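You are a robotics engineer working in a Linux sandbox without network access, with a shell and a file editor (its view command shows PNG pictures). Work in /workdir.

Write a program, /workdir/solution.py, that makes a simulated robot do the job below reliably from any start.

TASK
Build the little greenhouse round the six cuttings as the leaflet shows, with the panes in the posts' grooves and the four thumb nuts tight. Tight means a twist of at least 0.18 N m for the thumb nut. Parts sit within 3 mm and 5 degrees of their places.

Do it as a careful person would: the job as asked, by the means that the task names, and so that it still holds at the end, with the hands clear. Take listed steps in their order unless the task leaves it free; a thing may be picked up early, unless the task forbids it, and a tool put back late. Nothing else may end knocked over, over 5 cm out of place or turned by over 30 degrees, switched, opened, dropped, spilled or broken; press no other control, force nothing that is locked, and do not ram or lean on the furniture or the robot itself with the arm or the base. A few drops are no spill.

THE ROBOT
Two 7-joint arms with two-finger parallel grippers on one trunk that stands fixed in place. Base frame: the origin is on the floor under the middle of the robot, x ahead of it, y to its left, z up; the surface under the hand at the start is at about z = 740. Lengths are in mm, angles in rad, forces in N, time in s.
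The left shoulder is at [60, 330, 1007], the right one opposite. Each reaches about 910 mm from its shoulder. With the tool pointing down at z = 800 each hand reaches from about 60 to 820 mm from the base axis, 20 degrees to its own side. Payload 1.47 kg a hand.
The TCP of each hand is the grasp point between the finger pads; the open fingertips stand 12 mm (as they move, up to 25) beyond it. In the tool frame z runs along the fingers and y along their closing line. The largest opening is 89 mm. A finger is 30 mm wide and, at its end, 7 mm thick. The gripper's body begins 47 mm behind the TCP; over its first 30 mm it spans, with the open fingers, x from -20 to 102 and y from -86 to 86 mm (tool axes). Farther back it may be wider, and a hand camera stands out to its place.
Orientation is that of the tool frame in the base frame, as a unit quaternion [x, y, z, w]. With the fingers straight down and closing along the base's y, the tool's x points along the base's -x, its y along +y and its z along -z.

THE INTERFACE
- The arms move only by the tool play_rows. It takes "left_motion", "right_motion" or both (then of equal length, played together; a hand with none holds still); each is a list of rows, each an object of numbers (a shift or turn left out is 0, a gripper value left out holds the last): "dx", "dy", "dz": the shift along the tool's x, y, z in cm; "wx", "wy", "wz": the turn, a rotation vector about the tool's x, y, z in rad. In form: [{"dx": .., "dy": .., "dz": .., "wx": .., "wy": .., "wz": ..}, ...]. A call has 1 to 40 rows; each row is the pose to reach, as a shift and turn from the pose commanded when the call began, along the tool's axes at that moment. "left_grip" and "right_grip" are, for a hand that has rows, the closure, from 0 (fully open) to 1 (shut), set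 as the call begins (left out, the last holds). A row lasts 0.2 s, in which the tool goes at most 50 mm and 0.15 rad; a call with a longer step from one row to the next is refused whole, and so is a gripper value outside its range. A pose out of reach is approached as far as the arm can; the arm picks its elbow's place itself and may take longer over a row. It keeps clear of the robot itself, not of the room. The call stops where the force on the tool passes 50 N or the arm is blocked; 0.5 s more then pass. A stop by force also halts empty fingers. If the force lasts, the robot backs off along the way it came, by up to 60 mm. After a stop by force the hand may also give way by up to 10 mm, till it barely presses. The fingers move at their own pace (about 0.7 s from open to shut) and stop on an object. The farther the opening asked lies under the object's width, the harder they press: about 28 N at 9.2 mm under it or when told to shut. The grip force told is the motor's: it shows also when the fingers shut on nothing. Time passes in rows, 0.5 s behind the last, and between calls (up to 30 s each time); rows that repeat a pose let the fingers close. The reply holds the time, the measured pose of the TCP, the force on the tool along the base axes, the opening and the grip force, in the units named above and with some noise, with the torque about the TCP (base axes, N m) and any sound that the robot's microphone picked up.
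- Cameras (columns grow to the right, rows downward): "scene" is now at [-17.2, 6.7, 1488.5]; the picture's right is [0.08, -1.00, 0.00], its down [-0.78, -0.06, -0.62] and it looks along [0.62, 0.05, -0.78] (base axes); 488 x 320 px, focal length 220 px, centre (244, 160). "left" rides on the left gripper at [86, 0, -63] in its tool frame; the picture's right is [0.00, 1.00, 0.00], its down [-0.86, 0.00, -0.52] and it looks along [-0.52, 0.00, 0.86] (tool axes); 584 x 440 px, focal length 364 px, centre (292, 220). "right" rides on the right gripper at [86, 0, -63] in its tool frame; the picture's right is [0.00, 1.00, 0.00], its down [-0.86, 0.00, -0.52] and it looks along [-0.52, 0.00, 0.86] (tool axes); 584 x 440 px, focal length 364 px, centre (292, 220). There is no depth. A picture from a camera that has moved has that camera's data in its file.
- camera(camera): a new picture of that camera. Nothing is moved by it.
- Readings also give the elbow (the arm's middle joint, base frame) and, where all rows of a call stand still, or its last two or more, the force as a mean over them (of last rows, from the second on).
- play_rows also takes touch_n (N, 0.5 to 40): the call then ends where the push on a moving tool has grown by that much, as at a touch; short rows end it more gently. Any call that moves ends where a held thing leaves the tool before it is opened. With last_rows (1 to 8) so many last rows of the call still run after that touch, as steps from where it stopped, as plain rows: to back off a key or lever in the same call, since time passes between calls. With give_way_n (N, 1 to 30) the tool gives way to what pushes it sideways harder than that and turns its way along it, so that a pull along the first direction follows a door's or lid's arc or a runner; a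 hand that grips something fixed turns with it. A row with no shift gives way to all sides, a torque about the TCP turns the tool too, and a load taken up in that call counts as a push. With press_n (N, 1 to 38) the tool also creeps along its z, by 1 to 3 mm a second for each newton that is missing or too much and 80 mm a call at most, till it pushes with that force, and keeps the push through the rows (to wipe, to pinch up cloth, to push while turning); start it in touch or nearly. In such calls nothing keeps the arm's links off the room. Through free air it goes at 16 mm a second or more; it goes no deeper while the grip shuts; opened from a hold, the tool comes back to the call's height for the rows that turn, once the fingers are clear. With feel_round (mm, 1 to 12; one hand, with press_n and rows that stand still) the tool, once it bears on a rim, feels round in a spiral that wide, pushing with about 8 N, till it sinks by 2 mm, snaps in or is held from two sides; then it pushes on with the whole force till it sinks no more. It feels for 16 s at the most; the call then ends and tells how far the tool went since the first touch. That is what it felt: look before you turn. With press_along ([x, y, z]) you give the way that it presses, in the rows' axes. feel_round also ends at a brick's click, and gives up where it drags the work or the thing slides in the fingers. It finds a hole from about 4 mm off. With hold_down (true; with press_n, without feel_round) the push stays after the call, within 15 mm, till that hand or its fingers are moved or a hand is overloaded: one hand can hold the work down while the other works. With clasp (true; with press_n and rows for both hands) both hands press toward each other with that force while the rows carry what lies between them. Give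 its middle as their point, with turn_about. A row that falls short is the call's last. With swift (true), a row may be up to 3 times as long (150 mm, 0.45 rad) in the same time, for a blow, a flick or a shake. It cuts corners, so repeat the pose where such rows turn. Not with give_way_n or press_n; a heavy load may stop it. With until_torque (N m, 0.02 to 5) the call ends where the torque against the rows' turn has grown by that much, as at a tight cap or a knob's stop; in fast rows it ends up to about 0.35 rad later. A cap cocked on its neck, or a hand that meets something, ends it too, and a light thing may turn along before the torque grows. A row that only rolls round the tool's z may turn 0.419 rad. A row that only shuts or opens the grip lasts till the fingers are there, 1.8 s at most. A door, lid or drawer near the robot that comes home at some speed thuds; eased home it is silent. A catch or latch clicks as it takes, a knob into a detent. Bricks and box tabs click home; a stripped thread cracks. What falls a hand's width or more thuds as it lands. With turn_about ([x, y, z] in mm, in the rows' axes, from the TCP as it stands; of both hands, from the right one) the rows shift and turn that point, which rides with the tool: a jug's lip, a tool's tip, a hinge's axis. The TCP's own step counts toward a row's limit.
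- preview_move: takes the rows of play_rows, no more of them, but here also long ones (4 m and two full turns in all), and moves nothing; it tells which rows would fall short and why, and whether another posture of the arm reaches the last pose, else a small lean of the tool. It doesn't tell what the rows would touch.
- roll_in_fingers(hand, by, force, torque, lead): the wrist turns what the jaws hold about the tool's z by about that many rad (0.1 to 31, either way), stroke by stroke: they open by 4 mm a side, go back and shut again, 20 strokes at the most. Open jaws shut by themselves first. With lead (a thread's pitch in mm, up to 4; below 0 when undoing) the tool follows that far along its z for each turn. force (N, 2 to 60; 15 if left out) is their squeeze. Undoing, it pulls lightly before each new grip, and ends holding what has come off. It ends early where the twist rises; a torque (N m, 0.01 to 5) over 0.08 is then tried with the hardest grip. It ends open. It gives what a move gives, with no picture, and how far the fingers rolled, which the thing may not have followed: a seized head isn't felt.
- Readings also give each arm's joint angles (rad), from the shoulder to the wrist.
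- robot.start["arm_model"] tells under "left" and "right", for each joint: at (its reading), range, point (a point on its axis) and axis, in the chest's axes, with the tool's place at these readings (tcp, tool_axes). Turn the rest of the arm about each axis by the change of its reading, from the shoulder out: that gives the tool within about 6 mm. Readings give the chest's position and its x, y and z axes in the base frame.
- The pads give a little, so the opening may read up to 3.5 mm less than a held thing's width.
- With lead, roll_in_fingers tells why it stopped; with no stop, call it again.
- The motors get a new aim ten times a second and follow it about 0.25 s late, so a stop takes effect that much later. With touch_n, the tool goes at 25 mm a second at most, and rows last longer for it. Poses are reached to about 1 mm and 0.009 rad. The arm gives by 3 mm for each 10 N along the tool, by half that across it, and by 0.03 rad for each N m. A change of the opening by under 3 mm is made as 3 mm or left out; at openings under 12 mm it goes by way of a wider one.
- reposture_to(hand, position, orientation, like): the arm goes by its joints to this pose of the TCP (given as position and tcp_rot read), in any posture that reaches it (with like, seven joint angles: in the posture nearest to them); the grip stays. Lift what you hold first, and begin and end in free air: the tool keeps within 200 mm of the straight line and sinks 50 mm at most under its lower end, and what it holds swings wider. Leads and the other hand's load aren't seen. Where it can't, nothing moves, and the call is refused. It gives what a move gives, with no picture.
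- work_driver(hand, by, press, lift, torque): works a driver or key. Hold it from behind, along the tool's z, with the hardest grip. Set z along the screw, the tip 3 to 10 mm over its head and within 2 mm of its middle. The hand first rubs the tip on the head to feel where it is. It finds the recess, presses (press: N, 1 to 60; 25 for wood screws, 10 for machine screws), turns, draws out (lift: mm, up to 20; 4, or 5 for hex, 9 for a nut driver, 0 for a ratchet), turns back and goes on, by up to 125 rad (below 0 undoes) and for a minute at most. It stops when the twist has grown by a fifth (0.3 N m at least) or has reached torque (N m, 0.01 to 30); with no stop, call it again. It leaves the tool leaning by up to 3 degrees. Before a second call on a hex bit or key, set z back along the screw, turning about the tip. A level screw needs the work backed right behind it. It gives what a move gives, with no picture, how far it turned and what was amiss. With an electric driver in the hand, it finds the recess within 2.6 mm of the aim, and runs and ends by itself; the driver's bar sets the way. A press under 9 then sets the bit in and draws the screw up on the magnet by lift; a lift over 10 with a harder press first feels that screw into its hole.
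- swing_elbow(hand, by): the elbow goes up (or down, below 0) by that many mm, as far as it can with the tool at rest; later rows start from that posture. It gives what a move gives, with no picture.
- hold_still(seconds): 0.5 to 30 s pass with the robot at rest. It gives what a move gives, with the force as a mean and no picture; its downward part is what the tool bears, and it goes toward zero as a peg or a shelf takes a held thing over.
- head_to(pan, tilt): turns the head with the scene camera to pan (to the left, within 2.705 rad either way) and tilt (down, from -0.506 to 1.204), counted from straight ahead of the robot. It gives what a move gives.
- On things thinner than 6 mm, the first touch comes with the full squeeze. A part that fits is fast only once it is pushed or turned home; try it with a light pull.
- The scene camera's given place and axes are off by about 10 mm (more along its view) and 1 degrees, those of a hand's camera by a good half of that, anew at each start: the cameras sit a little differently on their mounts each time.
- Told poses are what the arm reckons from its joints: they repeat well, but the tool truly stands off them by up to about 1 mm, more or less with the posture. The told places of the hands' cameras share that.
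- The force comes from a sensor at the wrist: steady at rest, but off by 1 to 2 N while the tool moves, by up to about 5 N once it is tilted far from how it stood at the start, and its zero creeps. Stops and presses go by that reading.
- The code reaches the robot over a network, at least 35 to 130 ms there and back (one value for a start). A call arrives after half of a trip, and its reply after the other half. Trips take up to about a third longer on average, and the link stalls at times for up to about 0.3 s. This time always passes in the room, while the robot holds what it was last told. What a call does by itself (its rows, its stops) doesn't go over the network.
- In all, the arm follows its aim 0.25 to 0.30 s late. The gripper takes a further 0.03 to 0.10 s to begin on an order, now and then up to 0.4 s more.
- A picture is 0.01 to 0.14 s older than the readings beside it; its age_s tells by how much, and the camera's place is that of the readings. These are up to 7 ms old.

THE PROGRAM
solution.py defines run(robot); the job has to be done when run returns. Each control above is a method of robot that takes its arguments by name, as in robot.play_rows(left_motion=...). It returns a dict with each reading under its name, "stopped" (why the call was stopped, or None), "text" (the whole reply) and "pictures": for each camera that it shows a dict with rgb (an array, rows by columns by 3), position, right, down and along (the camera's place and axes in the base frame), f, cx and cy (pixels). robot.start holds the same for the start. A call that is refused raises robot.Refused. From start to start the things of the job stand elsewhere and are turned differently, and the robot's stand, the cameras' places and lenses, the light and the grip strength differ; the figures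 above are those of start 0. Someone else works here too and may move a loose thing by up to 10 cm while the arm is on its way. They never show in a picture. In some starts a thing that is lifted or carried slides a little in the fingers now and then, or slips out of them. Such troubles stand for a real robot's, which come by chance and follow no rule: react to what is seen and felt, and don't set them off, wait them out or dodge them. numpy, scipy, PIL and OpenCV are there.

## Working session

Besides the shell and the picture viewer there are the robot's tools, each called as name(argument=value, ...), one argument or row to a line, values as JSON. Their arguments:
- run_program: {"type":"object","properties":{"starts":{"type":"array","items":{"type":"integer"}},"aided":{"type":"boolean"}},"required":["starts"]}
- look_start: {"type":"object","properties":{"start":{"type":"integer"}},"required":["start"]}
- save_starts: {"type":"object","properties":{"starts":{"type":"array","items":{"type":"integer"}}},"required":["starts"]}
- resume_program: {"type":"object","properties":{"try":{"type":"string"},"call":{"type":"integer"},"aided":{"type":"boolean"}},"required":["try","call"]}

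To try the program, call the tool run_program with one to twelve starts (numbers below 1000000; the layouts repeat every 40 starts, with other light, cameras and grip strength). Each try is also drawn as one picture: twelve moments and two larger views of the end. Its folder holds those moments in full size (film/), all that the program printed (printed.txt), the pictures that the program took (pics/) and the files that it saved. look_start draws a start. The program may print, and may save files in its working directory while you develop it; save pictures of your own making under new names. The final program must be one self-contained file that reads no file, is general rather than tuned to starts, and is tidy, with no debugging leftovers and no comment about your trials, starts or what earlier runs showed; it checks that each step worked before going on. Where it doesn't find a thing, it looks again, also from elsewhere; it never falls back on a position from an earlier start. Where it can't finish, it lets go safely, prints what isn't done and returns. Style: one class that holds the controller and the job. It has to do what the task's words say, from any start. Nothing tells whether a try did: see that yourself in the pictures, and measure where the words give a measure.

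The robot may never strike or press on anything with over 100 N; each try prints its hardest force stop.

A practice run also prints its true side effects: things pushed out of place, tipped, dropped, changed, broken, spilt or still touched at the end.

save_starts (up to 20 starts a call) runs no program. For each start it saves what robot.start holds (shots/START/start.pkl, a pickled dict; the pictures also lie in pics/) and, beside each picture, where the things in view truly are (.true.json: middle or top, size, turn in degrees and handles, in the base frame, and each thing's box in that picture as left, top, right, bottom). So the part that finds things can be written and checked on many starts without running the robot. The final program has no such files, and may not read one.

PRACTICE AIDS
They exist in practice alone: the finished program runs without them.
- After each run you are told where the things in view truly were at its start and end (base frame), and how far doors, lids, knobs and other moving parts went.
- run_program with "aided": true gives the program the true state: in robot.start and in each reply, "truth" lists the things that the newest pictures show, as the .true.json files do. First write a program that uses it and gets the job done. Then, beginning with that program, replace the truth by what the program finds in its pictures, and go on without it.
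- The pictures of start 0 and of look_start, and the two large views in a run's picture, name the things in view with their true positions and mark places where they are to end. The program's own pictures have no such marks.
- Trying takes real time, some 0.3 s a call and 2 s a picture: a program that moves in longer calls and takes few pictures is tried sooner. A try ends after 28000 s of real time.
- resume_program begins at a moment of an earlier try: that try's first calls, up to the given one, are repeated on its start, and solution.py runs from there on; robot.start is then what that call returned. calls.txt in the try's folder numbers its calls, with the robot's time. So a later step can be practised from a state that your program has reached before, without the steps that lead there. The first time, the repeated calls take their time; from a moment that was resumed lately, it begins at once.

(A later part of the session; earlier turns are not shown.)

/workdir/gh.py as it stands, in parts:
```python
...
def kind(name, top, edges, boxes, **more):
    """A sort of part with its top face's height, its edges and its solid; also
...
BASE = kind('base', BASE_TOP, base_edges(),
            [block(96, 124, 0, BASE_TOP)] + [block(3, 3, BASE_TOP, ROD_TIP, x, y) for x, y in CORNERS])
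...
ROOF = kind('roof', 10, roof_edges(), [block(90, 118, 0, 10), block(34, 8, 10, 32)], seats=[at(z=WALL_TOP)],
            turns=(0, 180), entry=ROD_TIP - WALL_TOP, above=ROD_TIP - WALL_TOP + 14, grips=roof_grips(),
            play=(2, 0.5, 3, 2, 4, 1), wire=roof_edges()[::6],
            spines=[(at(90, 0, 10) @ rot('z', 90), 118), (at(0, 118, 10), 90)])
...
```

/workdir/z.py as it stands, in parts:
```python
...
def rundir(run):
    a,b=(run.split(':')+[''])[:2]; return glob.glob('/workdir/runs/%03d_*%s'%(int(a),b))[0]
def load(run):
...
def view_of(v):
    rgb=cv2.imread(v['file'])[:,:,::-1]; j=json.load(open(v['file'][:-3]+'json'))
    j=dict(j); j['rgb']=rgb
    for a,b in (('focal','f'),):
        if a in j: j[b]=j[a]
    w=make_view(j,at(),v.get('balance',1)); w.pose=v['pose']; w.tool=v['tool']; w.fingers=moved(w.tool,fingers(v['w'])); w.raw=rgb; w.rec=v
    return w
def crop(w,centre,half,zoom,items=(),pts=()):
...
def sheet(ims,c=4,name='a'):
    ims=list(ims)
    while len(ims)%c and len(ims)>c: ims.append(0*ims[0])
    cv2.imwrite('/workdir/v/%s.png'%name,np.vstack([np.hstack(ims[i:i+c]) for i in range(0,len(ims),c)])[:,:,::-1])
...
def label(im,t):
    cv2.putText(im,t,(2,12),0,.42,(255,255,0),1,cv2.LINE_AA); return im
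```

run_program(
  starts=[299,265,267,269,270,275],
  aided=true,
)

```text
start 299: the program ran to its end; ended at 1696 s after 633 calls; force stops 0; side effects: none; picture: runs/047_start299/film.png
truly, at the start (base frame, mm): cocoon cutting middle [444.0, -177.0, 791.0], turned -27.0 degrees; cocoon cutting middle [458.0, 68.0, 791.0], turned 161.0 degrees; cocoon cutting middle [457.0, -248.0, 791.0], turned 87.0 degrees; cocoon cutting middle [534.0, -58.0, 791.0], turned -145.0 degrees; cocoon cutting middle [545.0, -223.0, 791.0], turned -155.0 degrees; cocoon cutting middle [548.0, -389.0, 771.0], turned -21.0 degrees; corner post middle [480.0, 520.0, 799.0], turned 0.0 degrees; corner post middle [480.0, 458.0, 799.0], turned -180.0 degrees; corner post middle [480.0, 396.0, 799.0], turned -90.0 degrees; corner post middle [480.0, 334.0, 799.0], turned 90.0 degrees; long pane middle [735.0, -185.0, 796.0], turned -90.0 degrees; long pane middle [690.0, -185.0, 796.0], turned -90.0 degrees; short pane middle [645.0, -185.0, 796.0], turned -90.0 degrees; short pane middle [600.0, -185.0, 796.0], turned -90.0 degrees; greenhouse roof middle [662.0, 488.0, 765.0], turned 172.0 degrees; thumb nut middle [414.0, 526.0, 755.0], turned 101.0 degrees
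truly, at the end (base frame, mm): cocoon cutting middle [647.0, 114.0, 805.0], turned 90.0 degrees; cocoon cutting middle [585.0, 115.0, 805.0], turned 89.0 degrees; cocoon cutting middle [584.0, 173.0, 805.0], turned 180.0 degrees; cocoon cutting middle [582.0, 56.0, 805.0], turned 90.0 degrees; cocoon cutting middle [646.0, 57.0, 805.0], turned -90.0 degrees; cocoon cutting middle [647.0, 172.0, 805.0], turned 0.0 degrees; corner post middle [539.0, 12.0, 816.0], turned 0.0 degrees; corner post middle [541.0, 218.0, 816.0], turned -90.0 degrees; long pane middle [691.0, 115.0, 818.0], turned -90.0 degrees; long pane middle [540.0, 116.0, 818.0], turned -90.0 degrees; short pane middle [615.0, 217.0, 818.0], turned 180.0 degrees; short pane middle [615.0, 12.0, 818.0], turned 180.0 degrees; greenhouse roof middle [615.0, 114.0, 882.0], turned 90.0 degrees; thumb nut middle [540.0, 218.0, 882.0], turned 47.0 degrees; thumb nut middle [690.0, 217.0, 882.0], turned 157.0 degrees; thumb nut middle [539.0, 12.0, 882.0], turned 46.0 degrees
ok
calls 633

start 265: the program ran to its end; ended at 1658 s after 643 calls; force stops 0; side effects: none; picture: runs/047_start265/film.png
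truly, at the start (base frame, mm): cocoon cutting middle [436.0, -314.0, 791.0], turned -25.0 degrees; cocoon cutting middle [619.0, -531.0, 791.0], turned -153.0 degrees; cocoon cutting middle [429.0, -443.0, 791.0], turned 162.0 degrees; cocoon cutting middle [451.0, -156.0, 791.0], turned 92.0 degrees; cocoon cutting middle [810.0, -430.0, 791.0], turned 89.0 degrees; cocoon cutting middle [631.0, -266.0, 791.0], turned -175.0 degrees; corner post middle [480.0, 320.0, 799.0], turned 0.0 degrees; corner post middle [480.0, 258.0, 799.0], turned -180.0 degrees; corner post middle [480.0, 196.0, 799.0], turned -90.0 degrees; corner post middle [480.0, 134.0, 799.0], turned 90.0 degrees; long pane middle [735.0, -385.0, 796.0], turned -90.0 degrees; long pane middle [690.0, -385.0, 796.0], turned -90.0 degrees; short pane middle [645.0, -385.0, 796.0], turned -90.0 degrees; short pane middle [600.0, -385.0, 796.0], turned -90.0 degrees; greenhouse roof middle [645.0, 215.0, 765.0], turned -90.0 degrees; thumb nut middle [522.0, 226.0, 755.0], turned -24.0 degrees
truly, at the end (base frame, mm): cocoon cutting middle [648.0, -141.0, 805.0], turned 90.0 degrees; cocoon cutting middle [584.0, -25.0, 805.0], turned 0.0 degrees; cocoon cutting middle [648.0, -84.0, 805.0], turned -180.0 degrees; cocoon cutting middle [586.0, -84.0, 805.0], turned 90.0 degrees; cocoon cutting middle [647.0, -26.0, 805.0], turned -180.0 degrees; cocoon cutting middle [585.0, -143.0, 805.0], turned 180.0 degrees; corner post middle [690.0, 19.0, 816.0], turned -180.0 degrees; corner post middle [541.0, 19.0, 816.0], turned -90.0 degrees; corner post middle [541.0, -187.0, 816.0], turned -1.0 degrees; long pane middle [691.0, -84.0, 818.0], turned 90.0 degrees; long pane middle [542.0, -83.0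, 818.0], turned 90.0 degrees; short pane middle [616.0, 19.0, 818.0], turned 0.0 degrees; greenhouse roof middle [617.0, -85.0, 882.0], turned -90.0 degrees; thumb nut middle [541.0, 19.0, 882.0], turned -92.0 degrees; thumb nut middle [691.0, 19.0, 882.0], turned -147.0 degrees
ok
calls 643

start 267: the program ran to its end; ended at 523 s after 299 calls; force stops 0; side effects: gh post0 is still touched; picture: runs/047_start267/film.png
truly, at the start (base frame, mm): cocoon cutting middle [552.0, -197.0, 791.0], turned -150.0 degrees; cocoon cutting middle [703.0, -464.0, 791.0], turned -96.0 degrees; cocoon cutting middle [555.0, -425.0, 791.0], turned 90.0 degrees; cocoon cutting middle [560.0, -123.0, 791.0], turned -159.0 degrees; cocoon cutting middle [552.0, -539.0, 773.0], turned 13.0 degrees; cocoon cutting middle [646.0, -363.0, 791.0], turned 161.0 degrees; corner post middle [580.0, 370.0, 799.0], turned 0.0 degrees; corner post middle [580.0, 308.0, 799.0], turned -180.0 degrees; corner post middle [580.0, 246.0, 799.0], turned -90.0 degrees; corner post middle [580.0, 184.0, 799.0], turned 90.0 degrees; long pane middle [835.0, -335.0, 796.0], turned -90.0 degrees; long pane middle [790.0, -335.0, 796.0], turned -90.0 degrees; short pane middle [745.0, -335.0, 796.0], turned -90.0 degrees; short pane middle [700.0, -335.0, 796.0], turned -90.0 degrees; greenhouse roof middle [795.0, 327.0, 765.0], turned 152.0 degrees; thumb nut middle [574.0, 96.0, 755.0], turned 13.0 degrees
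truly, at the end (base frame, mm): cocoon cutting middle [573.0, -46.0, 805.0], turned -85.0 degrees; cocoon cutting middle [631.0, 15.0, 805.0], turned 94.0 degrees; cocoon cutting middle [635.0, -42.0, 805.0], turned 95.0 degrees; cocoon cutting middle [576.0, -104.0, 805.0], turned -85.0 degrees; cocoon cutting middle [638.0, -99.0, 805.0], turned -175.0 degrees; cocoon cutting middle [568.0, 11.0, 805.0], turned -86.0 degrees; corner post middle [534.0, -140.0, 928.0], turned 1.0 degrees; corner post middle [580.0, 308.0, 799.0], turned -180.0 degrees; corner post middle [580.0, 246.0, 799.0], turned -90.0 degrees; corner post middle [580.0, 184.0, 799.0], turned 90.0 degrees; long pane middle [835.0, -335.0, 796.0], turned -90.0 degrees; long pane middle [790.0, -335.0, 796.0], turned -90.0 degrees; short pane middle [745.0, -335.0, 796.0], turned -90.0 degrees; short pane middle [700.0, -335.0, 796.0], turned -90.0 degrees; greenhouse roof middle [842.0, 315.0, 765.0], turned 167.0 degrees; thumb nut middle [596.0, -248.0, 755.0], turned 28.0 degrees
Setback: a thumb nut slipped out
Setback: the base is not where it was
Setback: there is no place to set a post down
Setback: there is no place to set a post down
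Setback: there is no place to set a post down
Setback: there is no place to set a post down
Setback: there is no place to set a post down
Setback: there is no place to set a post down
Setback: there is no place to set a post down
Setback: there is no place to set a post down
Setback: there is no place to set a post down
Setback: there is no place to set a post down
FAILED Setback('there is no place to set a post down')
calls 299

start 269: the program ran to its end; ended at 1739 s after 655 calls; force stops 0; side effects: none; picture: runs/047_start269/film.png
truly, at the start (base frame, mm): cocoon cutting middle [494.0, 1.0, 791.0], turned 145.0 degrees; cocoon cutting middle [486.0, -289.0, 791.0], turned 55.0 degrees; cocoon cutting middle [698.0, -457.0, 791.0], turned 178.0 degrees; cocoon cutting middle [575.0, -231.0, 791.0], turned 99.0 degrees; cocoon cutting middle [879.0, -299.0, 791.0], turned -34.0 degrees; cocoon cutting middle [597.0, -463.0, 791.0], turned -55.0 degrees; corner post middle [530.0, 370.0, 799.0], turned 0.0 degrees; corner post middle [530.0, 308.0, 799.0], turned -180.0 degrees; corner post middle [530.0, 246.0, 799.0], turned -90.0 degrees; corner post middle [530.0, 184.0, 799.0], turned 90.0 degrees; long pane middle [785.0, -335.0, 796.0], turned -90.0 degrees; long pane middle [740.0, -335.0, 796.0], turned -90.0 degrees; short pane middle [695.0, -335.0, 796.0], turned -90.0 degrees; short pane middle [650.0, -335.0, 796.0], turned -90.0 degrees; greenhouse roof middle [695.0, 265.0, 765.0], turned -90.0 degrees; thumb nut middle [451.0, -117.0, 750.0], turned -163.0 degrees
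truly, at the end (base frame, mm): cocoon cutting middle [635.0, -35.0, 805.0], turned -179.0 degrees; cocoon cutting middle [699.0, -92.0, 805.0], turned -179.0 degrees; cocoon cutting middle [636.0, -93.0, 805.0], turned 1.0 degrees; cocoon cutting middle [697.0, -35.0, 805.0], turned 91.0 degrees; cocoon cutting middle [696.0, 23.0, 805.0], turned -89.0 degrees; cocoon cutting middle [632.0, 23.0, 805.0], turned 1.0 degrees; corner post middle [593.0, -139.0, 816.0], turned 1.0 degrees; corner post middle [739.0, 69.0, 816.0], turned -179.0 degrees; corner post middle [588.0, 67.0, 816.0], turned -89.0 degrees; corner post middle [743.0, -137.0, 816.0], turned 91.0 degrees; long pane middle [741.0, -35.0, 818.0], turned 91.0 degrees; long pane middle [590.0, -36.0, 818.0], turned 91.0 degrees; short pane middle [664.0, 68.0, 818.0], turned 1.0 degrees; greenhouse roof middle [665.0, -35.0, 882.0], turned -90.0 degrees; thumb nut middle [738.0, 69.0, 882.0], turned -47.0 degrees; thumb nut middle [588.0, 66.0, 882.0], turned 4.0 degrees
Setback: a cutting is not where it was
ok
calls 655

start 270: the program ran to its end; ended at 1696 s after 619 calls; force stops 0; side effects: none; picture: runs/047_start270/film.png
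truly, at the start (base frame, mm): cocoon cutting middle [431.0, -255.0, 791.0], turned -3.0 degrees; cocoon cutting middle [435.0, -394.0, 791.0], turned 5.0 degrees; cocoon cutting middle [447.0, -462.0, 791.0], turned -27.0 degrees; cocoon cutting middle [588.0, -545.0, 773.0], turned -88.0 degrees; cocoon cutting middle [567.0, -215.0, 791.0], turned -96.0 degrees; cocoon cutting middle [533.0, -425.0, 791.0], turned 0.0 degrees; corner post middle [480.0, 370.0, 799.0], turned 0.0 degrees; corner post middle [480.0, 308.0, 799.0], turned -180.0 degrees; corner post middle [480.0, 246.0, 799.0], turned -90.0 degrees; corner post middle [480.0, 184.0, 799.0], turned 90.0 degrees; long pane middle [735.0, -335.0, 796.0], turned -90.0 degrees; long pane middle [690.0, -335.0, 796.0], turned -90.0 degrees; short pane middle [645.0, -335.0, 796.0], turned -90.0 degrees; short pane middle [600.0, -335.0, 796.0], turned -90.0 degrees; greenhouse roof middle [651.0, 298.0, 765.0], turned -89.0 degrees; thumb nut middle [482.0, -78.0, 755.0], turned 145.0 degrees
truly, at the end (base frame, mm): cocoon cutting middle [584.0, -93.0, 805.0], turned 0.0 degrees; cocoon cutting middle [583.0, 25.0, 805.0], turned -180.0 degrees; cocoon cutting middle [647.0, 25.0, 805.0], turned 90.0 degrees; cocoon cutting middle [647.0, -92.0, 805.0], turned 90.0 degrees; cocoon cutting middle [585.0, -34.0, 805.0], turned -90.0 degrees; corner post middle [540.0, -137.0, 816.0], turned 0.0 degrees; corner post middle [541.0, 70.0, 816.0], turned -90.0 degrees; long pane middle [692.0, -34.0, 818.0], turned -90.0 degrees; long pane middle [541.0, -34.0, 818.0], turned 90.0 degrees; greenhouse roof middle [615.0, -34.0, 882.0], turned -90.0 degrees; thumb nut middle [691.0, 69.0, 882.0], turned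 159.0 degrees; thumb nut middle [691.0, -137.0, 882.0], turned -116.0 degrees; thumb nut middle [541.0, 69.0, 882.0], turned 80.0 degrees; thumb nut middle [541.0, -137.0, 882.0], turned -175.0 degrees; tube end middle [445.0, -619.0, 755.0], turned 48.0 degrees; drip tube middle [467.0, -744.0, 752.0]
ok
calls 619

start 275: the program ran to its end; ended at 1904 s after 815 calls; force stops 0; side effects: none; picture: runs/047_start275/film.png
truly, at the start (base frame, mm): cocoon cutting middle [486.0, -125.0, 791.0], turned 159.0 degrees; cocoon cutting middle [842.0, -291.0, 791.0], turned 22.0 degrees; cocoon cutting middle [508.0, -239.0, 791.0], turned 75.0 degrees; cocoon cutting middle [691.0, -372.0, 791.0], turned 149.0 degrees; cocoon cutting middle [537.0, -307.0, 791.0], turned 82.0 degrees; cocoon cutting middle [508.0, -415.0, 785.0], turned -72.0 degrees; corner post middle [530.0, 470.0, 799.0], turned 0.0 degrees; corner post middle [530.0, 408.0, 799.0], turned -180.0 degrees; corner post middle [530.0, 346.0, 799.0], turned -90.0 degrees; corner post middle [530.0, 284.0, 799.0], turned 90.0 degrees; long pane middle [785.0, -235.0, 796.0], turned -90.0 degrees; long pane middle [740.0, -235.0, 796.0], turned -90.0 degrees; short pane middle [695.0, -235.0, 796.0], turned -90.0 degrees; short pane middle [650.0, -235.0, 796.0], turned -90.0 degrees; greenhouse roof middle [727.0, 455.0, 765.0], turned 162.0 degrees; thumb nut middle [489.0, 215.0, 755.0], turned 17.0 degrees
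truly, at the end (base frame, mm): cocoon cutting middle [698.0, 65.0, 805.0], turned 180.0 degrees; cocoon cutting middle [697.0, 122.0, 805.0], turned -90.0 degrees; cocoon cutting middle [636.0, 64.0, 805.0], turned 90.0 degrees; cocoon cutting middle [698.0, 7.0, 805.0], turned 0.0 degrees; cocoon cutting middle [634.0, 123.0, 805.0], turned 180.0 degrees; cocoon cutting middle [636.0, 7.0, 805.0], turned -90.0 degrees; corner post middle [591.0, -39.0, 816.0], turned 1.0 degrees; corner post middle [591.0, 168.0, 816.0], turned -90.0 degrees; long pane middle [740.0, 63.0, 818.0], turned -90.0 degrees; long pane middle [591.0, 63.0, 818.0], turned -90.0 degrees; short pane middle [667.0, 168.0, 818.0], turned 0.0 degrees; short pane middle [665.0, -38.0, 818.0], turned 180.0 degrees; greenhouse roof middle [666.0, 64.0, 882.0], turned 90.0 degrees; thumb nut middle [741.0, -39.0, 882.0], turned -135.0 degrees; thumb nut middle [591.0, 168.0, 882.0], turned -31.0 degrees; thumb nut middle [741.0, 167.0, 882.0], turned 62.0 degrees
Setback: a thumb nut is not where it was
ok
calls 815
```

```bash
cd /workdir; awk '$1>=20' runs/047_start267/log.txt | grep -vE "  (measure|grip|off|shut|enter|touched|press|confirm|route|unwind|standing|add)" | cut -c1-170 | head -90
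```

```text
38 68s calibrate right 5 0.29 [715.13 -35.63 748.41]
50 86s board [-204.58 -448.] [352. 444.] [152. 2.12 0.] 214.00
61 120s  study cutting 5 [-167.58 -481. 15.84] 0.48 0.58
61 120s == stage 0 done; cpu 18
61 120s move cutting right seat lean 0 0.99 0.00 [-163.12 -162.02 0.1] 0.04 [-31. 0.03 14.]
73 143s  base 0.83 [-0.41 0.66 -1.18] [714.72 -34.97 747.82] -0.08
75 145s  base 0.82 [-0.07 -0.07 0.01] [714.66 -35.04 747.82] -0.06
82 154s  base 0.84 [0.01 0.01 0.01] [714.66 -35.03 747.84] -0.06
82 154s move cutting right seat lean -5 1.11 0.00 [-154.43 -88.78 1.27] 0.02 [-31.06 -57.97 15.16]
93 171s  base 0.76 [0.19 -0.37 0.26] [714.85 -35.41 748.09] -0.03
95 173s  base 0.70 [-0.03 0.09 0.07] [714.82 -35.32 748.16] -0.03
97 174s  base 0.70 [-0.06 -0.04 -0.13] [714.76 -35.36 748.04] -0.00
104 184s  base 0.74 [-0.07 0.01 -0.15] [714.69 -35.35 747.89] -0.03
104 184s move thumb nut right park 0 lean 0 3.25 1.00 [-140.38 130.03 1.66] 0.02 [-133.45 -212.6 1.11]
117 205s  stop play_rows stopped in row 7 (right hand): the held thing left the tool; the commanded pose is now the measured one
117 207s SLIP thumb nut [595.72 -28.4 786.95] since 3.90 from [573.89 95.91 748.58]
117 207s SETBACK a thumb nut slipped out
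123 215s  base 0.72 [0.37 -0.24 0.44] [715.06 -35.59 748.33] -0.05
123 215s TRUE [([592.0, 6.0, 755.0], 23.0, 0)]
137 246s move thumb nut right park 0 lean 0 3.08 1.00 [-122.74 40.72 0.34] 0.00 [-118.83 -212.36 0.67]
153 275s  parked 0.42
158 282s  base 0.79 [-0.09 0.61 -0.53] [714.98 -34.98 747.8] -0.02
161 292s  slid 17.70 None [2.9, -1.1, 1.3] [0.03, 0.16, -0.12]
162 292s  base 0.82 [-0.31 -0.21 -1.22] [611.34 -37.19 747.78] -0.39
163 293s  slid 17.70 None [2.5, -2.4, 1.5] [-0.07, -0.13, -0.25]
164 293s  base 0.84 [-0.14 0.08 -1.11] [609.85 -36.95 747.89] 0.01
165 294s  slid 17.70 None [2.4, -2.4, 0.8] [-0.16, -0.33, -0.29]
166 294s  base 0.82 [0.06 0.14 -1.22] [609.76 -36.85 747.78] 0.06
169 298s  base 0.80 [0.32 0.3 0.32] [610.08 -36.55 748.1] 0.10
169 298s == stage 1 done; cpu 8
169 298s move cutting right seat lean 0 0.84 0.00 [-54.72 -388.87 0.91] 0.00 [31. 0.05 14.9]
179 314s  base 0.81 [0.11 -0.13 -0.32] [610.19 -36.69 747.78] 0.09
181 316s  base 0.80 [-0.06 -0.02 0.13] [610.13 -36.71 747.91] 0.09
188 325s  base 0.75 [-0.02 0.12 -0.11] [610.11 -36.58 747.8] 0.11
188 325s move cutting right seat lean 5 1.04 0.00 [36.05 -326.84 1.1] 0.08 [-31.11 57.94 15.2]
199 344s  base 0.80 [-0.21 -0.42 0.51] [609.9 -37. 748.31] 0.13
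201 346s  base 0.73 [-0.05 -0.02 0.01] [609.85 -37.02 748.31] 0.11
207 354s  base 0.74 [0.11 0.2 -0.17] [609.96 -36.83 748.14] 0.14
207 354s move cutting right seat lean 0 2.42 0.90 [93.3 -428.14 0.9] 0.04 [30.86 58.07 14.86]
220 381s  base 0.76 [-0.19 -0.1 -0.28] [609.76 -36.93 747.86] 0.07
222 383s  base 0.69 [0.11 0.11 0.19] [609.87 -36.82 748.05] 0.09
229 392s  base 0.68 [0.08 -0.04 0.9] [609.95 -36.87 748.95] 0.11
229 392s move cutting right park 0 lean -50 8.55 0.90 [-66.15 -465.83 6.16] 66.24 [-41.4 -388.76 0.05]
243 427s  parked 0.94
246 430s move cutting right seat lean 0 2.51 0.90 [-39.51 -389.61 -0.5] 0.07 [31.11 -57.94 14.05]
257 450s  base 0.59 [-0.23 0.47 -0.31] [609.73 -36.4 748.64] 0.08
259 453s  base 0.58 [0.25 0.35 -0.76] [609.97 -36.05 747.88] 0.15
261 454s  base 0.58 [0.09 -0.17 -0.01] [610.06 -36.21 747.87] 0.09
267 462s  base 0.62 [-0.19 -0.35 0.47] [609.87 -36.56 748.34] 0.13
267 462s == stage 2 done; cpu 16
267 462s move thumb nut left park 0 lean 30 12.61 6.00 [120.56 157.1 1.02] 0.00 [-43.63 -286.39 0.66]
283 496s  parked -0.16
286 499s move post left seat lean 0 0.86 0.00 [-29.52 405.24 0.68] 0.05 [-74.77 -103.16 17.66]
297 521s  base 0.20 [-2.07 0.57 -0.76] [607.8 -35.99 747.58] 0.52
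299 522s  base 0.17 [-0.7 0.38 -0.28] [607.1 -35.61 747.3] 0.77
299 522s SETBACK the base is not where it was
299 522s SETBACK there is no place to set a post down
299 522s SETBACK there is no place to set a post down
299 522s SETBACK there is no place to set a post down
299 522s SETBACK there is no place to set a post down
299 522s SETBACK there is no place to set a post down
299 522s SETBACK there is no place to set a post down
299 522s SETBACK there is no place to set a post down
299 522s SETBACK there is no place to set a post down
299 522s SETBACK there is no place to set a post down
299 522s SETBACK there is no place to set a post down
Traceback (most recent call last):
  File "/workdir/gh.py", line 2426, in dev_run
    stage()
    ~~~~~^^
  File "/workdir/gh.py", line 2242, in <lambda>
    return [self.survey, self.bring_near] + [lambda sorts=sorts: self.install(*sorts) for sorts in ((POT,), (POST,), PANES, (ROOF,), (NUT,))] + [self.finish]
                                                                 ~~~~~~~~~~~~^^^^^^^^
  File "/workdir/gh.py", line 2209, in install
    self.work_off(lambda: any(map(self.free_seats, sorts)), act)
    ~~~~~~~~~~~~~^^^^^^^^^^^^^^^^^^^^^^^^^^^^^^^^^^^^^^^^^^^^^^^
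  File "/workdir/gh.py", line 2111, in work_off
    self.empty_hands()
    ~~~~~~~~~~~~~~~~^^
  File "/workdir/gh.py", line 2091, in empty_hands
    self.set_aside(hand)
    ~~~~~~~~~~~~~~^^^^^^
  File "/workdir/gh.py", line 1833, in set_aside
    raise Setback(f'there is no place to set a {part.kind.name} down')
gh.Setback: there is no place to set a post down
```

```bash
cd /workdir; for s in 269 275 265; do echo $s; grep -E "calibrate|slid" runs/047_start$s/log.txt | cut -c1-150;  tail -9 runs/047_start$s/log.txt | cut -c1-150; done
```

```text
269
17 33s calibrate left 5 0.24 [666.37 -34.29 749.47]
38 67s calibrate right 5 0.40 [665.65 -35.73 747.98]
87 168s  slid 21.40 None [3.3, 0.6, -0.5] [-0.09, -0.18, 0.43]
89 170s  slid 21.40 None [3.6, 1.1, -0.4] [-0.32, -0.22, 0.35]
91 171s  slid 21.40 None [3.1, -1.7, -0.5] [-0.01, -0.1, 0.43]
647 1729s  slid 15.80 None [-4.4, 0.0, -4.6] [-0.08, 0.29, -0.04]
649 1730s  slid 15.80 None [-5.4, -0.5, -4.7] [-0.22, 0.28, 0.0]
640 1712s  confirm thumb nut 0.80 [-0.1 -0.05 0.92] [0.11 -0.05 0.16] err [1.1 0.7 1.3] yaw 0 tilt 0/0
640 1712s == stage 6 done; cpu 14
643 1720s  base 0.71 [-0.7 -1.37 -1.09] [610.3 -36.62 747.89] -0.32
647 1729s  slid 15.80 None [-4.4, 0.0, -4.6] [-0.08, 0.29, -0.04]
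648 1729s  base 0.58 [0.34 0.68 -1.23] [662.01 -34.27 747.77] -0.33
649 1730s  slid 15.80 None [-5.4, -0.5, -4.7] [-0.22, 0.28, 0.0]
650 1730s  base 0.70 [0.02 -0.7 -1.43] [665.63 -35.51 747.57] 0.36
654 1735s  base 0.70 [0.7 -0.2 0.06] [666.32 -35.71 747.64] 0.42
655 1739s == stage 7 done; cpu 0
275
16 32s calibrate left 5 0.40 [665.81 65.66 749.34]
38 67s calibrate right 5 0.31 [665.35 65.26 748.27]
86 170s  slid 21.50 None [2.8, 0.2, 0.0] [0.01, -0.04, -0.3]
88 171s  slid 21.50 None [3.1, 1.8, -0.2] [-0.01, 0.23, -0.36]
805 1894s  slid 15.90 None [-7.2, -0.2, -4.5] [0.05, -0.1, 0.06]
807 1895s  slid 15.90 None [-6.2, -1.1, -5.0] [-0.01, -0.28, -0.01]
809 1896s  slid 15.90 None [-0.7, -3.5, -5.4] [-0.01, 0.25, -0.09]
801 1884s  base 0.64 [-0.13 0.33 0.48] [599.63 66.02 748.97] -0.26
805 1894s  slid 15.90 None [-7.2, -0.2, -4.5] [0.05, -0.1, 0.06]
806 1894s  base 0.55 [0.32 -0.45 -0.11] [662.44 64.37 748.89] 0.00
807 1895s  slid 15.90 None [-6.2, -1.1, -5.0] [-0.01, -0.28, -0.01]
808 1895s  base 0.59 [0.34 0.09 -0.22] [666.79 64.57 748.78] -0.01
809 1896s  slid 15.90 None [-0.7, -3.5, -5.4] [-0.01, 0.25, -0.09]
810 1896s  base 0.65 [0.18 0.19 -0.34] [666.88 64.55 748.66] 0.00
814 1900s  base 0.67 [-0.59 0.03 0.32] [666.29 64.58 748.98] 0.02
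815 1904s == stage 7 done; cpu 0
265
19 41s calibrate left 5 0.14 [615.48 -84.95 748.82]
41 77s calibrate right 5 0.15 [614.7 -84.72 748.02]
71 147s  slid 21.60 None [3.5, -0.4, 0.1] [0.11, -0.02, 0.14]
73 148s  slid 21.60 None [3.1, 1.6, 0.0] [-0.2, -0.17, 0.48]
633 1647s  slid 16.00 None [-6.7, 0.7, -0.3] [-0.25, 0.03, 0.0]
635 1648s  slid 16.00 None [-4.2, 0.5, -0.8] [-0.16, 0.46, -0.05]
637 1650s  slid 16.00 None [-2.6, -0.3, -1.1] [-0.05, 0.17, 0.21]
629 1639s  base 0.59 [-0.36 -0.49 -1.07] [588.31 -84.47 747.26] 0.13
633 1647s  slid 16.00 None [-6.7, 0.7, -0.3] [-0.25, 0.03, 0.0]
634 1647s  base 0.33 [1.38 -0.24 -1.3] [611.17 -85.92 747.7] 0.19
635 1648s  slid 16.00 None [-4.2, 0.5, -0.8] [-0.16, 0.46, -0.05]
636 1648s  base 0.38 [-0.09 0.07 -1.11] [615.77 -85.66 747.89] 0.26
637 1650s  slid 16.00 None [-2.6, -0.3, -1.1] [-0.05, 0.17, 0.21]
638 1650s  base 0.48 [0.15 0.06 -1.27] [616.02 -85.51 747.73] 0.18
642 1654s  base 0.55 [-0.07 0.19 -0.13] [615.95 -85.32 747.6] 0.08
643 1658s == stage 7 done; cpu 0
```

```bash
cd /workdir; awk '$1>=267 && $1<=299' runs/047_start267/log.txt | cut -c1-190 | head -40; sed -n '265,300p' runs/047_start267/calls.txt | cut -c1-150; ls runs/047_start267/pics | tail -12
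```

```text
267 462s  base 0.62 [-0.19 -0.35 0.47] [609.87 -36.56 748.34] 0.13
267 462s  confirm cutting 0.66 [-0.21 0.8 0.04] [0.1 -0.09 -0.06] err [-0.2 -0.7 -0.6] yaw 0 tilt 0/0
267 462s == stage 2 done; cpu 16
267 462s move thumb nut left park 0 lean 30 12.61 6.00 [120.56 157.1 1.02] 0.00 [-43.63 -286.39 0.66]
272 474s  measure thumb nut 0.78 0.88 False [-0.29 0.76 0.3] err far
275 478s  measure thumb nut 0.72 0.67 False [0.16 0.09 0.26] err far
276 480s  shut 26.70 [-0.32 0.1 0.03] [-0.5, 0.4, 0.5]
277 480s  grip thumb nut 0.58 [-0.04 -0.06 -0.] [0. -0. 0.]
277 480s  route low 40 harm 123 [26 76 96 66 26 36 93 141 156 139 96 46 36 16]
281 492s  grip thumb nut 0.68 [-0.02 0.03 0.49] [-0.01 -0.87 -0.]
281 492s  off [-0.91 -0.01 16.87] [0.46 0.27 -0.]
283 496s  parked -0.16
286 499s  measure thumb nut 0.89 0.89 False [0.18 -0.77 0.07] err far
286 499s move post left seat lean 0 0.86 0.00 [-29.52 405.24 0.68] 0.05 [-74.77 -103.16 17.66]
288 504s  measure post 0.80 0.80 False [-0.55 0.38 -0.15] err [-0.2 -0.8 -0.1] yaw 0 tilt 0/0
291 508s  measure post 0.67 0.65 False [0.09 0.31 0.39] err [-0.1 -0.6 0.3] yaw -0 tilt 0/0
293 511s  shut 24.00 [0.33 -0.36 0.82] [-0.2, 0.7, 0.5]
294 511s  route low 35 harm 165 [16 56 26 26 26 36 36 76 116 116 136 156]
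297 521s  grip post 0.40 [1.53 0.2 4.77] [0.93 -4.58 0.16]
297 521s  base 0.20 [-2.07 0.57 -0.76] [607.8 -35.99 747.58] 0.52
297 521s  off [-3.31 5.2 130.53] [2.11 4.52 -0.49]
299 522s  grip post 0.41 [-0.49 0.08 1.21] [0.22 1.78 0.02]
299 522s  base 0.17 [-0.7 0.38 -0.28] [607.1 -35.61 747.3] 0.77
299 522s SETBACK the base is not where it was
299 522s SETBACK there is no place to set a post down
299 522s SETBACK there is no place to set a post down
299 522s SETBACK there is no place to set a post down
299 522s SETBACK there is no place to set a post down
299 522s SETBACK there is no place to set a post down
299 522s SETBACK there is no place to set a post down
299 522s SETBACK there is no place to set a post down
299 522s SETBACK there is no place to set a post down
299 522s SETBACK there is no place to set a post down
299 522s SETBACK there is no place to set a post down
265 460.2 s play_rows
266 461.8 s play_rows
267 461.9 s camera
268 466.9 s play_rows
269 470.5 s play_rows
270 470.6 s camera
271 474.2 s play_rows
272 474.3 s camera
273 475.4 s play_rows
274 478.0 s play_rows
275 478.1 s camera
276 479.5 s play_rows
277 479.6 s camera
278 482.1 s play_rows
279 490.8 s play_rows
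280 492.2 s play_rows
281 492.3 s camera
282 493.4 s play_rows
283 495.6 s play_rows
284 496.9 s play_rows
285 498.6 s play_rows
286 498.7 s camera
287 504.3 s play_rows
288 504.4 s camera
289 505.6 s play_rows
290 508.2 s play_rows
291 508.4 s camera
292 509.4 s play_rows
293 510.6 s play_rows
294 510.7 s camera
295 513.0 s play_rows
296 520.8 s play_rows
297 521.0 s camera
298 522.4 s play_rows
299 522.5 s camera
326_left.json
326_left.png
329_left.json
329_left.png
332_left.json
332_left.png
335_left.json
335_left.png
338_left.json
338_left.png
340_left.json
340_left.png
```

View /workdir/runs/047_start267/film.png

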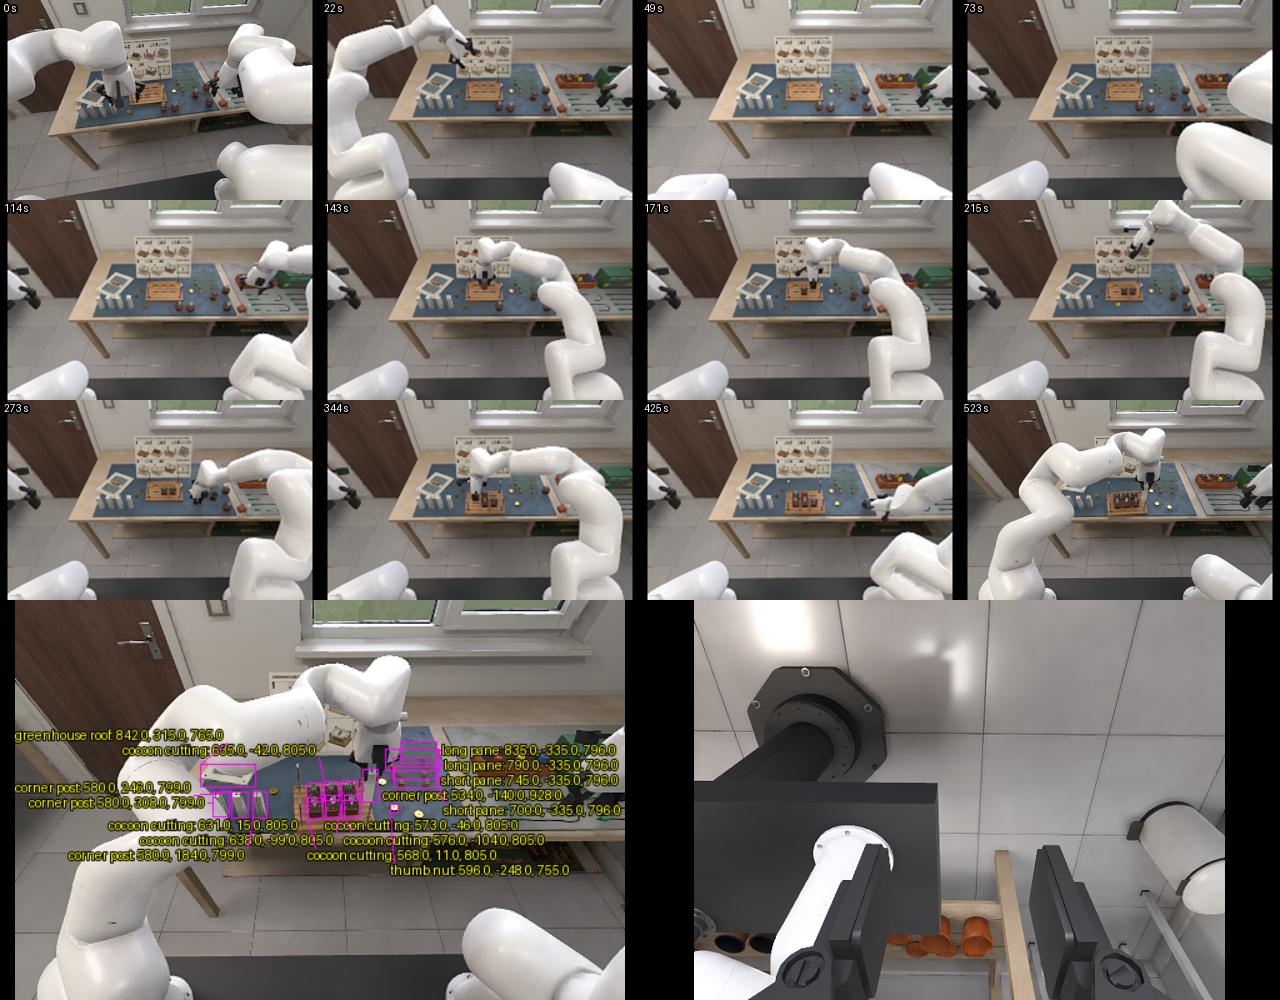

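```bash
cd /workdir; cat m.py | head -30; ls runs/047_start267/o*.jpg | tail -14; python3 m.py 47:267 o267 270 o272 o275 o281 o286 o288 o297 o299
```

```text
import sys,glob,cv2,numpy as np
run=glob.glob('/workdir/runs/%03d_*%s'%(int(sys.argv[1].split(':')[0]),sys.argv[1].split(':')[1] if ':' in sys.argv[1] else ''))[0]; ims=[]
for a in sys.argv[2:]:
    f=(sorted(glob.glob(run+'/o%03d_*.jpg'%int(a[1:]))) if a[0]=='o' else [])or sorted(glob.glob(run+'/pics/%03d_*.png'%int(a.lstrip('o'))))
    if not f: f=[min(glob.glob(run+'/o*.jpg'),key=lambda p:abs(int(p.split('/')[-1][1:].split('_')[0])-int(a[1:])))] if a[0]=='o' else [min(glob.glob(run+'/pics/*.png'),key=lambda p:abs(int(p.split('/')[-1].split('_')[0])-int(a)))]
    im=cv2.imread(f[0]); im=cv2.resize(im,(584,440)); cv2.putText(im,a,(4,16),0,.55,(0,255,255),2); ims.append(im)
c=3 if len(ims)!=4 else 2
while len(ims)%c and len(ims)>c: ims.append(0*ims[0])
cv2.imwrite('/workdir/v/a.png',np.vstack([np.hstack(ims[i:i+c]) for i in range(0,len(ims),c)]))
runs/047_start267/o246_measure.jpg
runs/047_start267/o249_measure.jpg
runs/047_start267/o252_measure.jpg
runs/047_start267/o257_hover.jpg
runs/047_start267/o259_hover.jpg
runs/047_start267/o261_hover.jpg
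runs/047_start267/o267_done.jpg
runs/047_start267/o272_measure.jpg
runs/047_start267/o275_measure.jpg
runs/047_start267/o281_hover.jpg
runs/047_start267/o286_measure.jpg
runs/047_start267/o288_measure.jpg
runs/047_start267/o291_measure.jpg
runs/047_start267/o297_hover.jpg
```

View /workdir/v/a.png

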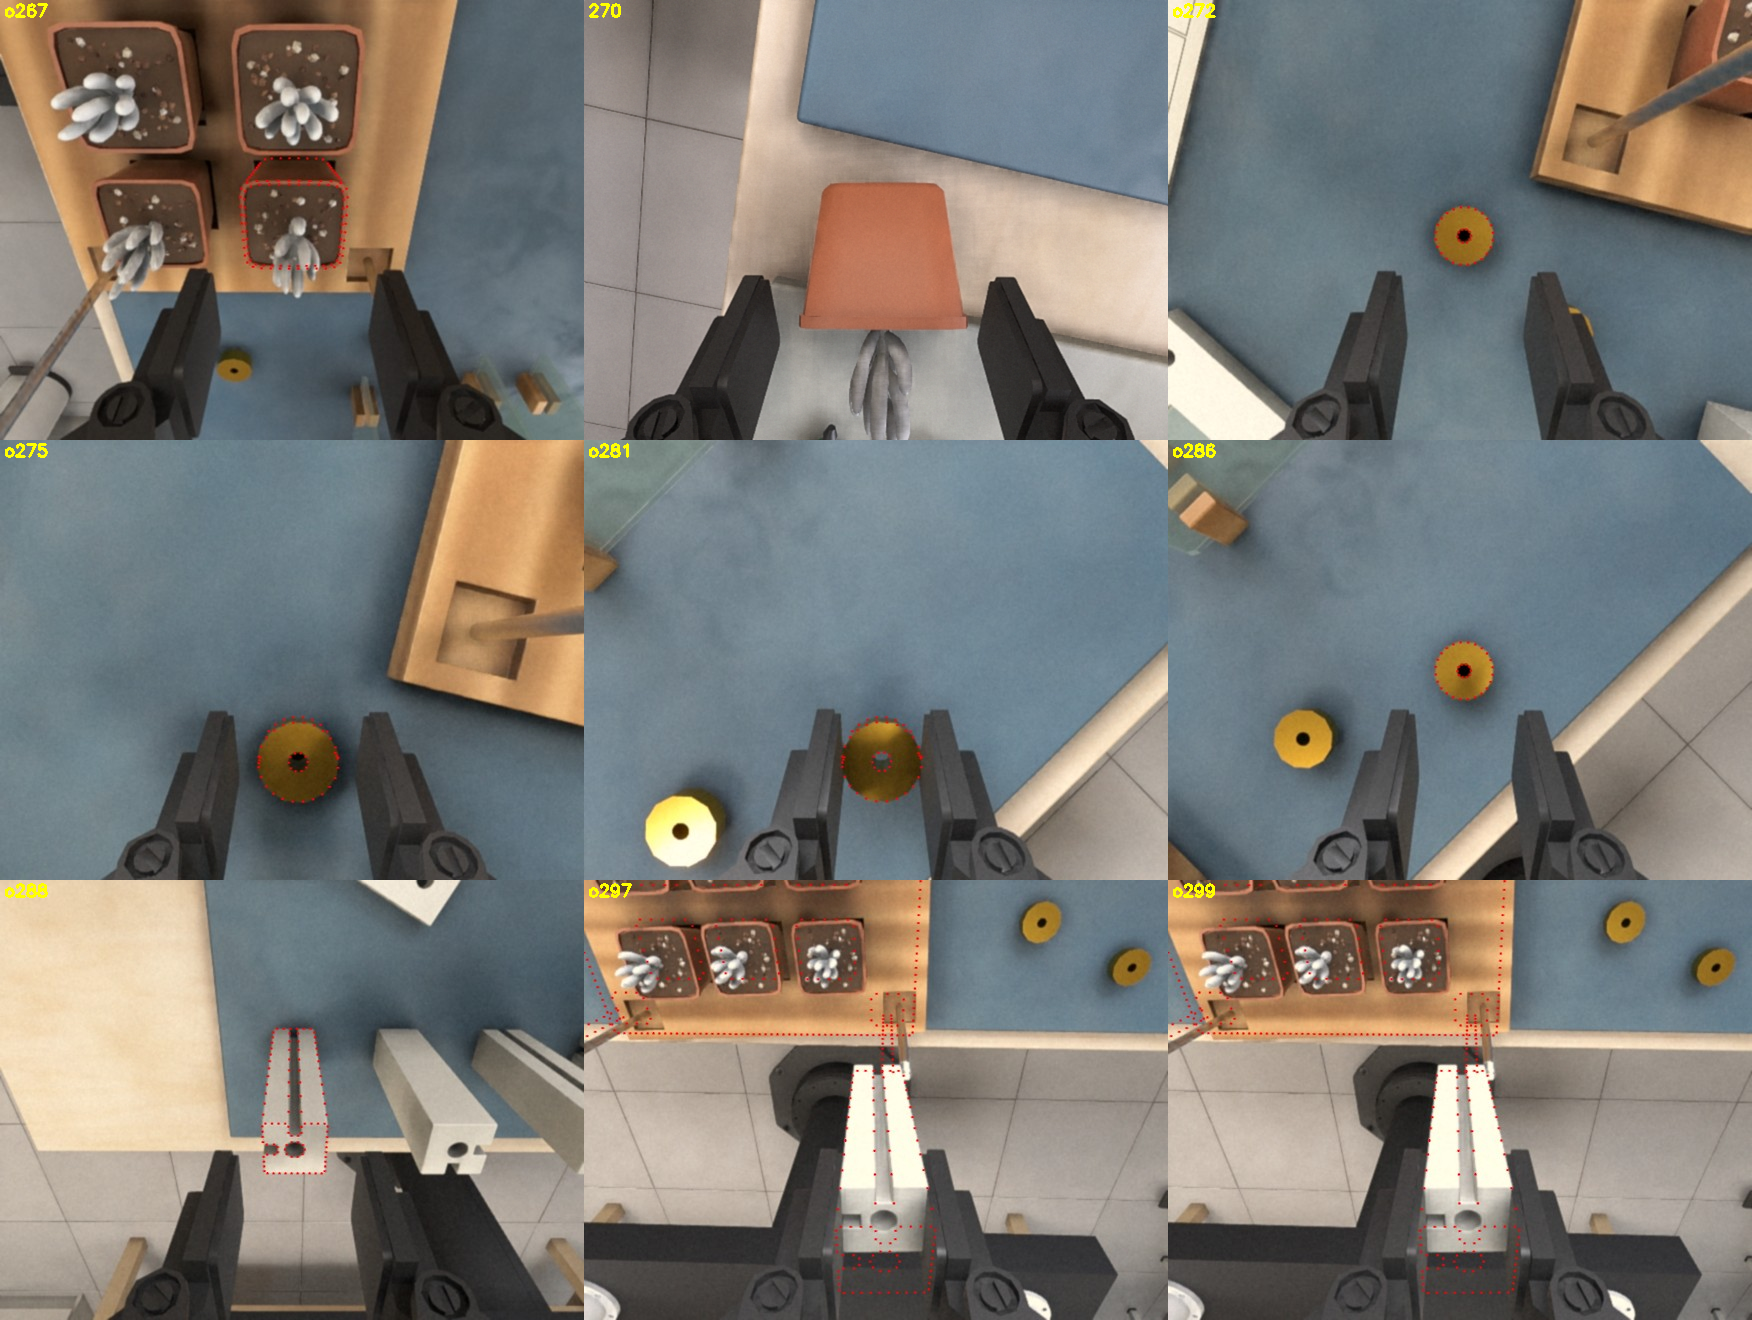

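```bash
cd /workdir; cat z.py | head -50; cat src/z_dev.py | sed -n 1,182p | grep -n "def \|TRUE" 
```

```text
import sys,glob,cv2,numpy as np,pickle,json
from types import SimpleNamespace
import gh
from gh import *
KIND={k.name:k for k in STEPS}
def rundir(run):
    a,b=(run.split(':')+[''])[:2]; return glob.glob('/workdir/runs/%03d_*%s'%(int(a),b))[0]
def load(run):
    d=rundir(run); V=[]
    with open(d+'/views.pkl','rb') as f:
        while True:
            try: V.append(pickle.load(f))
            except EOFError: break
    P=sorted(p for p in glob.glob(d+'/pics/*.png') if 'scene' not in p and not p.split('/')[-1].startswith('000'))[-len(V):]
    for v,p in zip(V,P): v['file']=p
    return {v['n']:v for v in V}
def view_of(v):
    rgb=cv2.imread(v['file'])[:,:,::-1]; j=json.load(open(v['file'][:-3]+'json'))
    j=dict(j); j['rgb']=rgb
    for a,b in (('focal','f'),):
        if a in j: j[b]=j[a]
    w=make_view(j,at(),v.get('balance',1)); w.pose=v['pose']; w.tool=v['tool']; w.fingers=moved(w.tool,fingers(v['w'])); w.raw=rgb; w.rec=v
    return w
def crop(w,centre,half,zoom,items=(),pts=()):
    cx,cy=np.round(centre).astype(int); hx,hy=half
    im=cv2.warpAffine(np.ascontiguousarray(w.raw),np.array([[zoom,0,(hx-cx+0.5)*zoom-0.5],[0,zoom,(hy-cy+0.5)*zoom-0.5]],float),(2*hx*zoom,2*hy*zoom),flags=cv2.INTER_CUBIC)
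    allp=[(p,(0,255,0)) for p in pts]
    for edges,T in items:
        P,_,_,s=facing(w.pose[:3,3],edges,T); allp+=[(p,(255,0,0)) for p in P[s]]
    for p,c in allp:
        u=(project(w,np.array(p,float))[0]-[cx-hx,cy-hy]+0.5)*zoom-0.5
        if abs(u).max()<3000: cv2.circle(im,tuple(np.round(u*16).astype(int).tolist()),20,c,-1,cv2.LINE_AA,4)
    return im
def sheet(ims,c=4,name='a'):
    ims=list(ims)
    while len(ims)%c and len(ims)>c: ims.append(0*ims[0])
    cv2.imwrite('/workdir/v/%s.png'%name,np.vstack([np.hstack(ims[i:i+c]) for i in range(0,len(ims),c)])[:,:,::-1])
def studies(pat):
    for f in sorted(glob.glob('/workdir/runs/%s/study*.pkl'%pat)):
        name,place,views,truth,blockers=pickle.load(open(f,'rb'))
        for w in views:
            w.image=w.image.astype(np.float32); w.slopes=slopes(w.image); w.raw=np.clip(w.image,0,255).astype('u1')
        yield SimpleNamespace(file=f,tag=f.split('start')[1].replace('/study',':')[:-4],sort=KIND[name],place=place,views=views,truth=truth,blockers=blockers)
def truth_of(s,T):
    c=carry(T,[0,0,{'cutting':42,'roof':16}.get(s.sort.name,s.sort.top/2)]); near=[t for t in s.truth if s.sort.name in t['name'] and norm(c-t['centre'])<40]
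    return '%s t%d/%d'%(np.round(c-near[0]['centre'],1),tilt_of(T),near[0]['tilt']) if near else 't%d z%d'%(tilt_of(T),c[2])
def label(im,t):
    cv2.putText(im,t,(2,12),0,.42,(255,255,0),1,cv2.LINE_AA); return im
9:def log(*words):
20:    def __init__(self, robot):
23:    def __getattr__(self, name):
24:        def call(**k):
43:def dev_error(self, sort, T):
54:def dev_draw(self, tag, view, items):
66:def light(view):
70:def dev_study(self, sort, place, views):
74:def dev_setback(self, trouble):
83:def dev_refind(self):
88:        log('TRUE', [(t['centre'], t['yaw'], t['tilt']) for t in near])
91:def dev_view(self, hand, view):
99:def dev_route(self, hand, start, goal, way, poses, things):
109:def take(self, hand, part, way):
119:def play(self, hand, poses, start=None, opening=None, **options):
138:def dev_save(job, name):
147:def dev_load(job, state):
159:def dev_run(robot, first=0, last=99, state=None, script=None, **options):
```

```bash
cd /workdir; sed -n 138,182p src/z_dev.py; cat > t17.py <<'EOF'
from z import *
from builtins import print
V=load('47:267'); S=pickle.load(open(rundir('47:267')+'/state2.pkl','rb'))
print(type(S), list(S) if isinstance(S,dict) else '')
parts=S['parts']
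roof=[p for p in parts if (p.kind if isinstance(p.kind,str) else p.kind.name)=='roof'][0]
print(roof.pose)
ims=[]
for n in (270,272,275,288,291):
    w=view_of(V[n]); ims.append(label(crop(w,(292,220),(292,220),1,[(ROOF.edges,roof.pose),(BASE.edges,S['base'])]),str(n)))
for n in (281,286):
    w=view_of(V[n]); ims.append(label(crop(w,(292,220),(292,220),1,[(BASE.edges,S['base'])]),str(n)))
sheet(ims[:2]+ims[3:],3)
EOF
python3 t17.py
```

```text
def dev_save(job, name):
    saved = {key: value for key, value in vars(job).items() if key != 'robot'}
    saved['now'] = {key: value for key, value in job.now.items() if key != 'pictures'}
    saved['parts'] = [SimpleNamespace(**{**vars(p), 'kind': p.kind.name, 'seat': None if p.seat is None else [s is p.seat for s in p.kind.seats].index(True)}) for p in job.parts]
    saved['held'] = {h: p and [q is p for q in job.parts].index(True) for h, p in job.held.items()}
    saved['counts'] = DEV.calls, DEV.pics
    pickle.dump(saved, open(name, 'wb'))


def dev_load(job, state):
    saved = pickle.load(open(state, 'rb'))
    DEV.calls, DEV.pics = saved.pop('counts')
    vars(job).update(saved)
    for part in job.parts:
        part.kind = next(k for k in STEPS if k.name == part.kind)
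        part.seat = None if part.seat is None else part.kind.seats[part.seat]
    job.held = {h: None if k is None else job.parts[k] for h, k in job.held.items()}
    if job.board:
        job.fixtures = joined(job.fixtures[:1], furniture(*job.board), job.fixtures[9:])


def dev_run(robot, first=0, last=99, state=None, script=None, **options):
    vars(DEV).update(options)
    DEV.rng = np.random.default_rng(options.get('seed', int(robot.start['left_position'][0] * 10)))
    job = DEV.job = Greenhouse(Proxy(robot))
    DEV.file = open('log.txt', 'w')
    DEV.t_shut, DEV.p_shut = 0, 0
    if state:
        dev_load(job, state)
    try:
        if script:
            import exp
            eval(script, vars(exp), {'job': job})
        for k, stage in list(enumerate(job.stages()))[first:last + 1]:
            t = time.process_time()
            stage()
            dev_save(job, 'state%d.pkl' % k)
            log('== stage', k, 'done; cpu %.0f' % (time.process_time() - t))
        print('ok')
    except Exception as e:
        import traceback
        DEV.file.write(traceback.format_exc()); DEV.file.flush()
        print('FAILED', repr(e)[:200])
    dev_save(job, 'end.pkl')
    print('calls', DEV.calls)
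<class 'dict'> ['now', 'mount', 'balance', 'opening', 'held', 'base', 'base_home', 'board', 'keep_free', 'parts', 'holders', 'failed', 'upset', 'fixtures', 'random', 'counts']
[[  0.47  -0.88  -0.   795.37]
 [  0.88   0.47   0.   325.48]
 [  0.    -0.     1.   749.57]
 [  0.     0.     0.     1.  ]]
```

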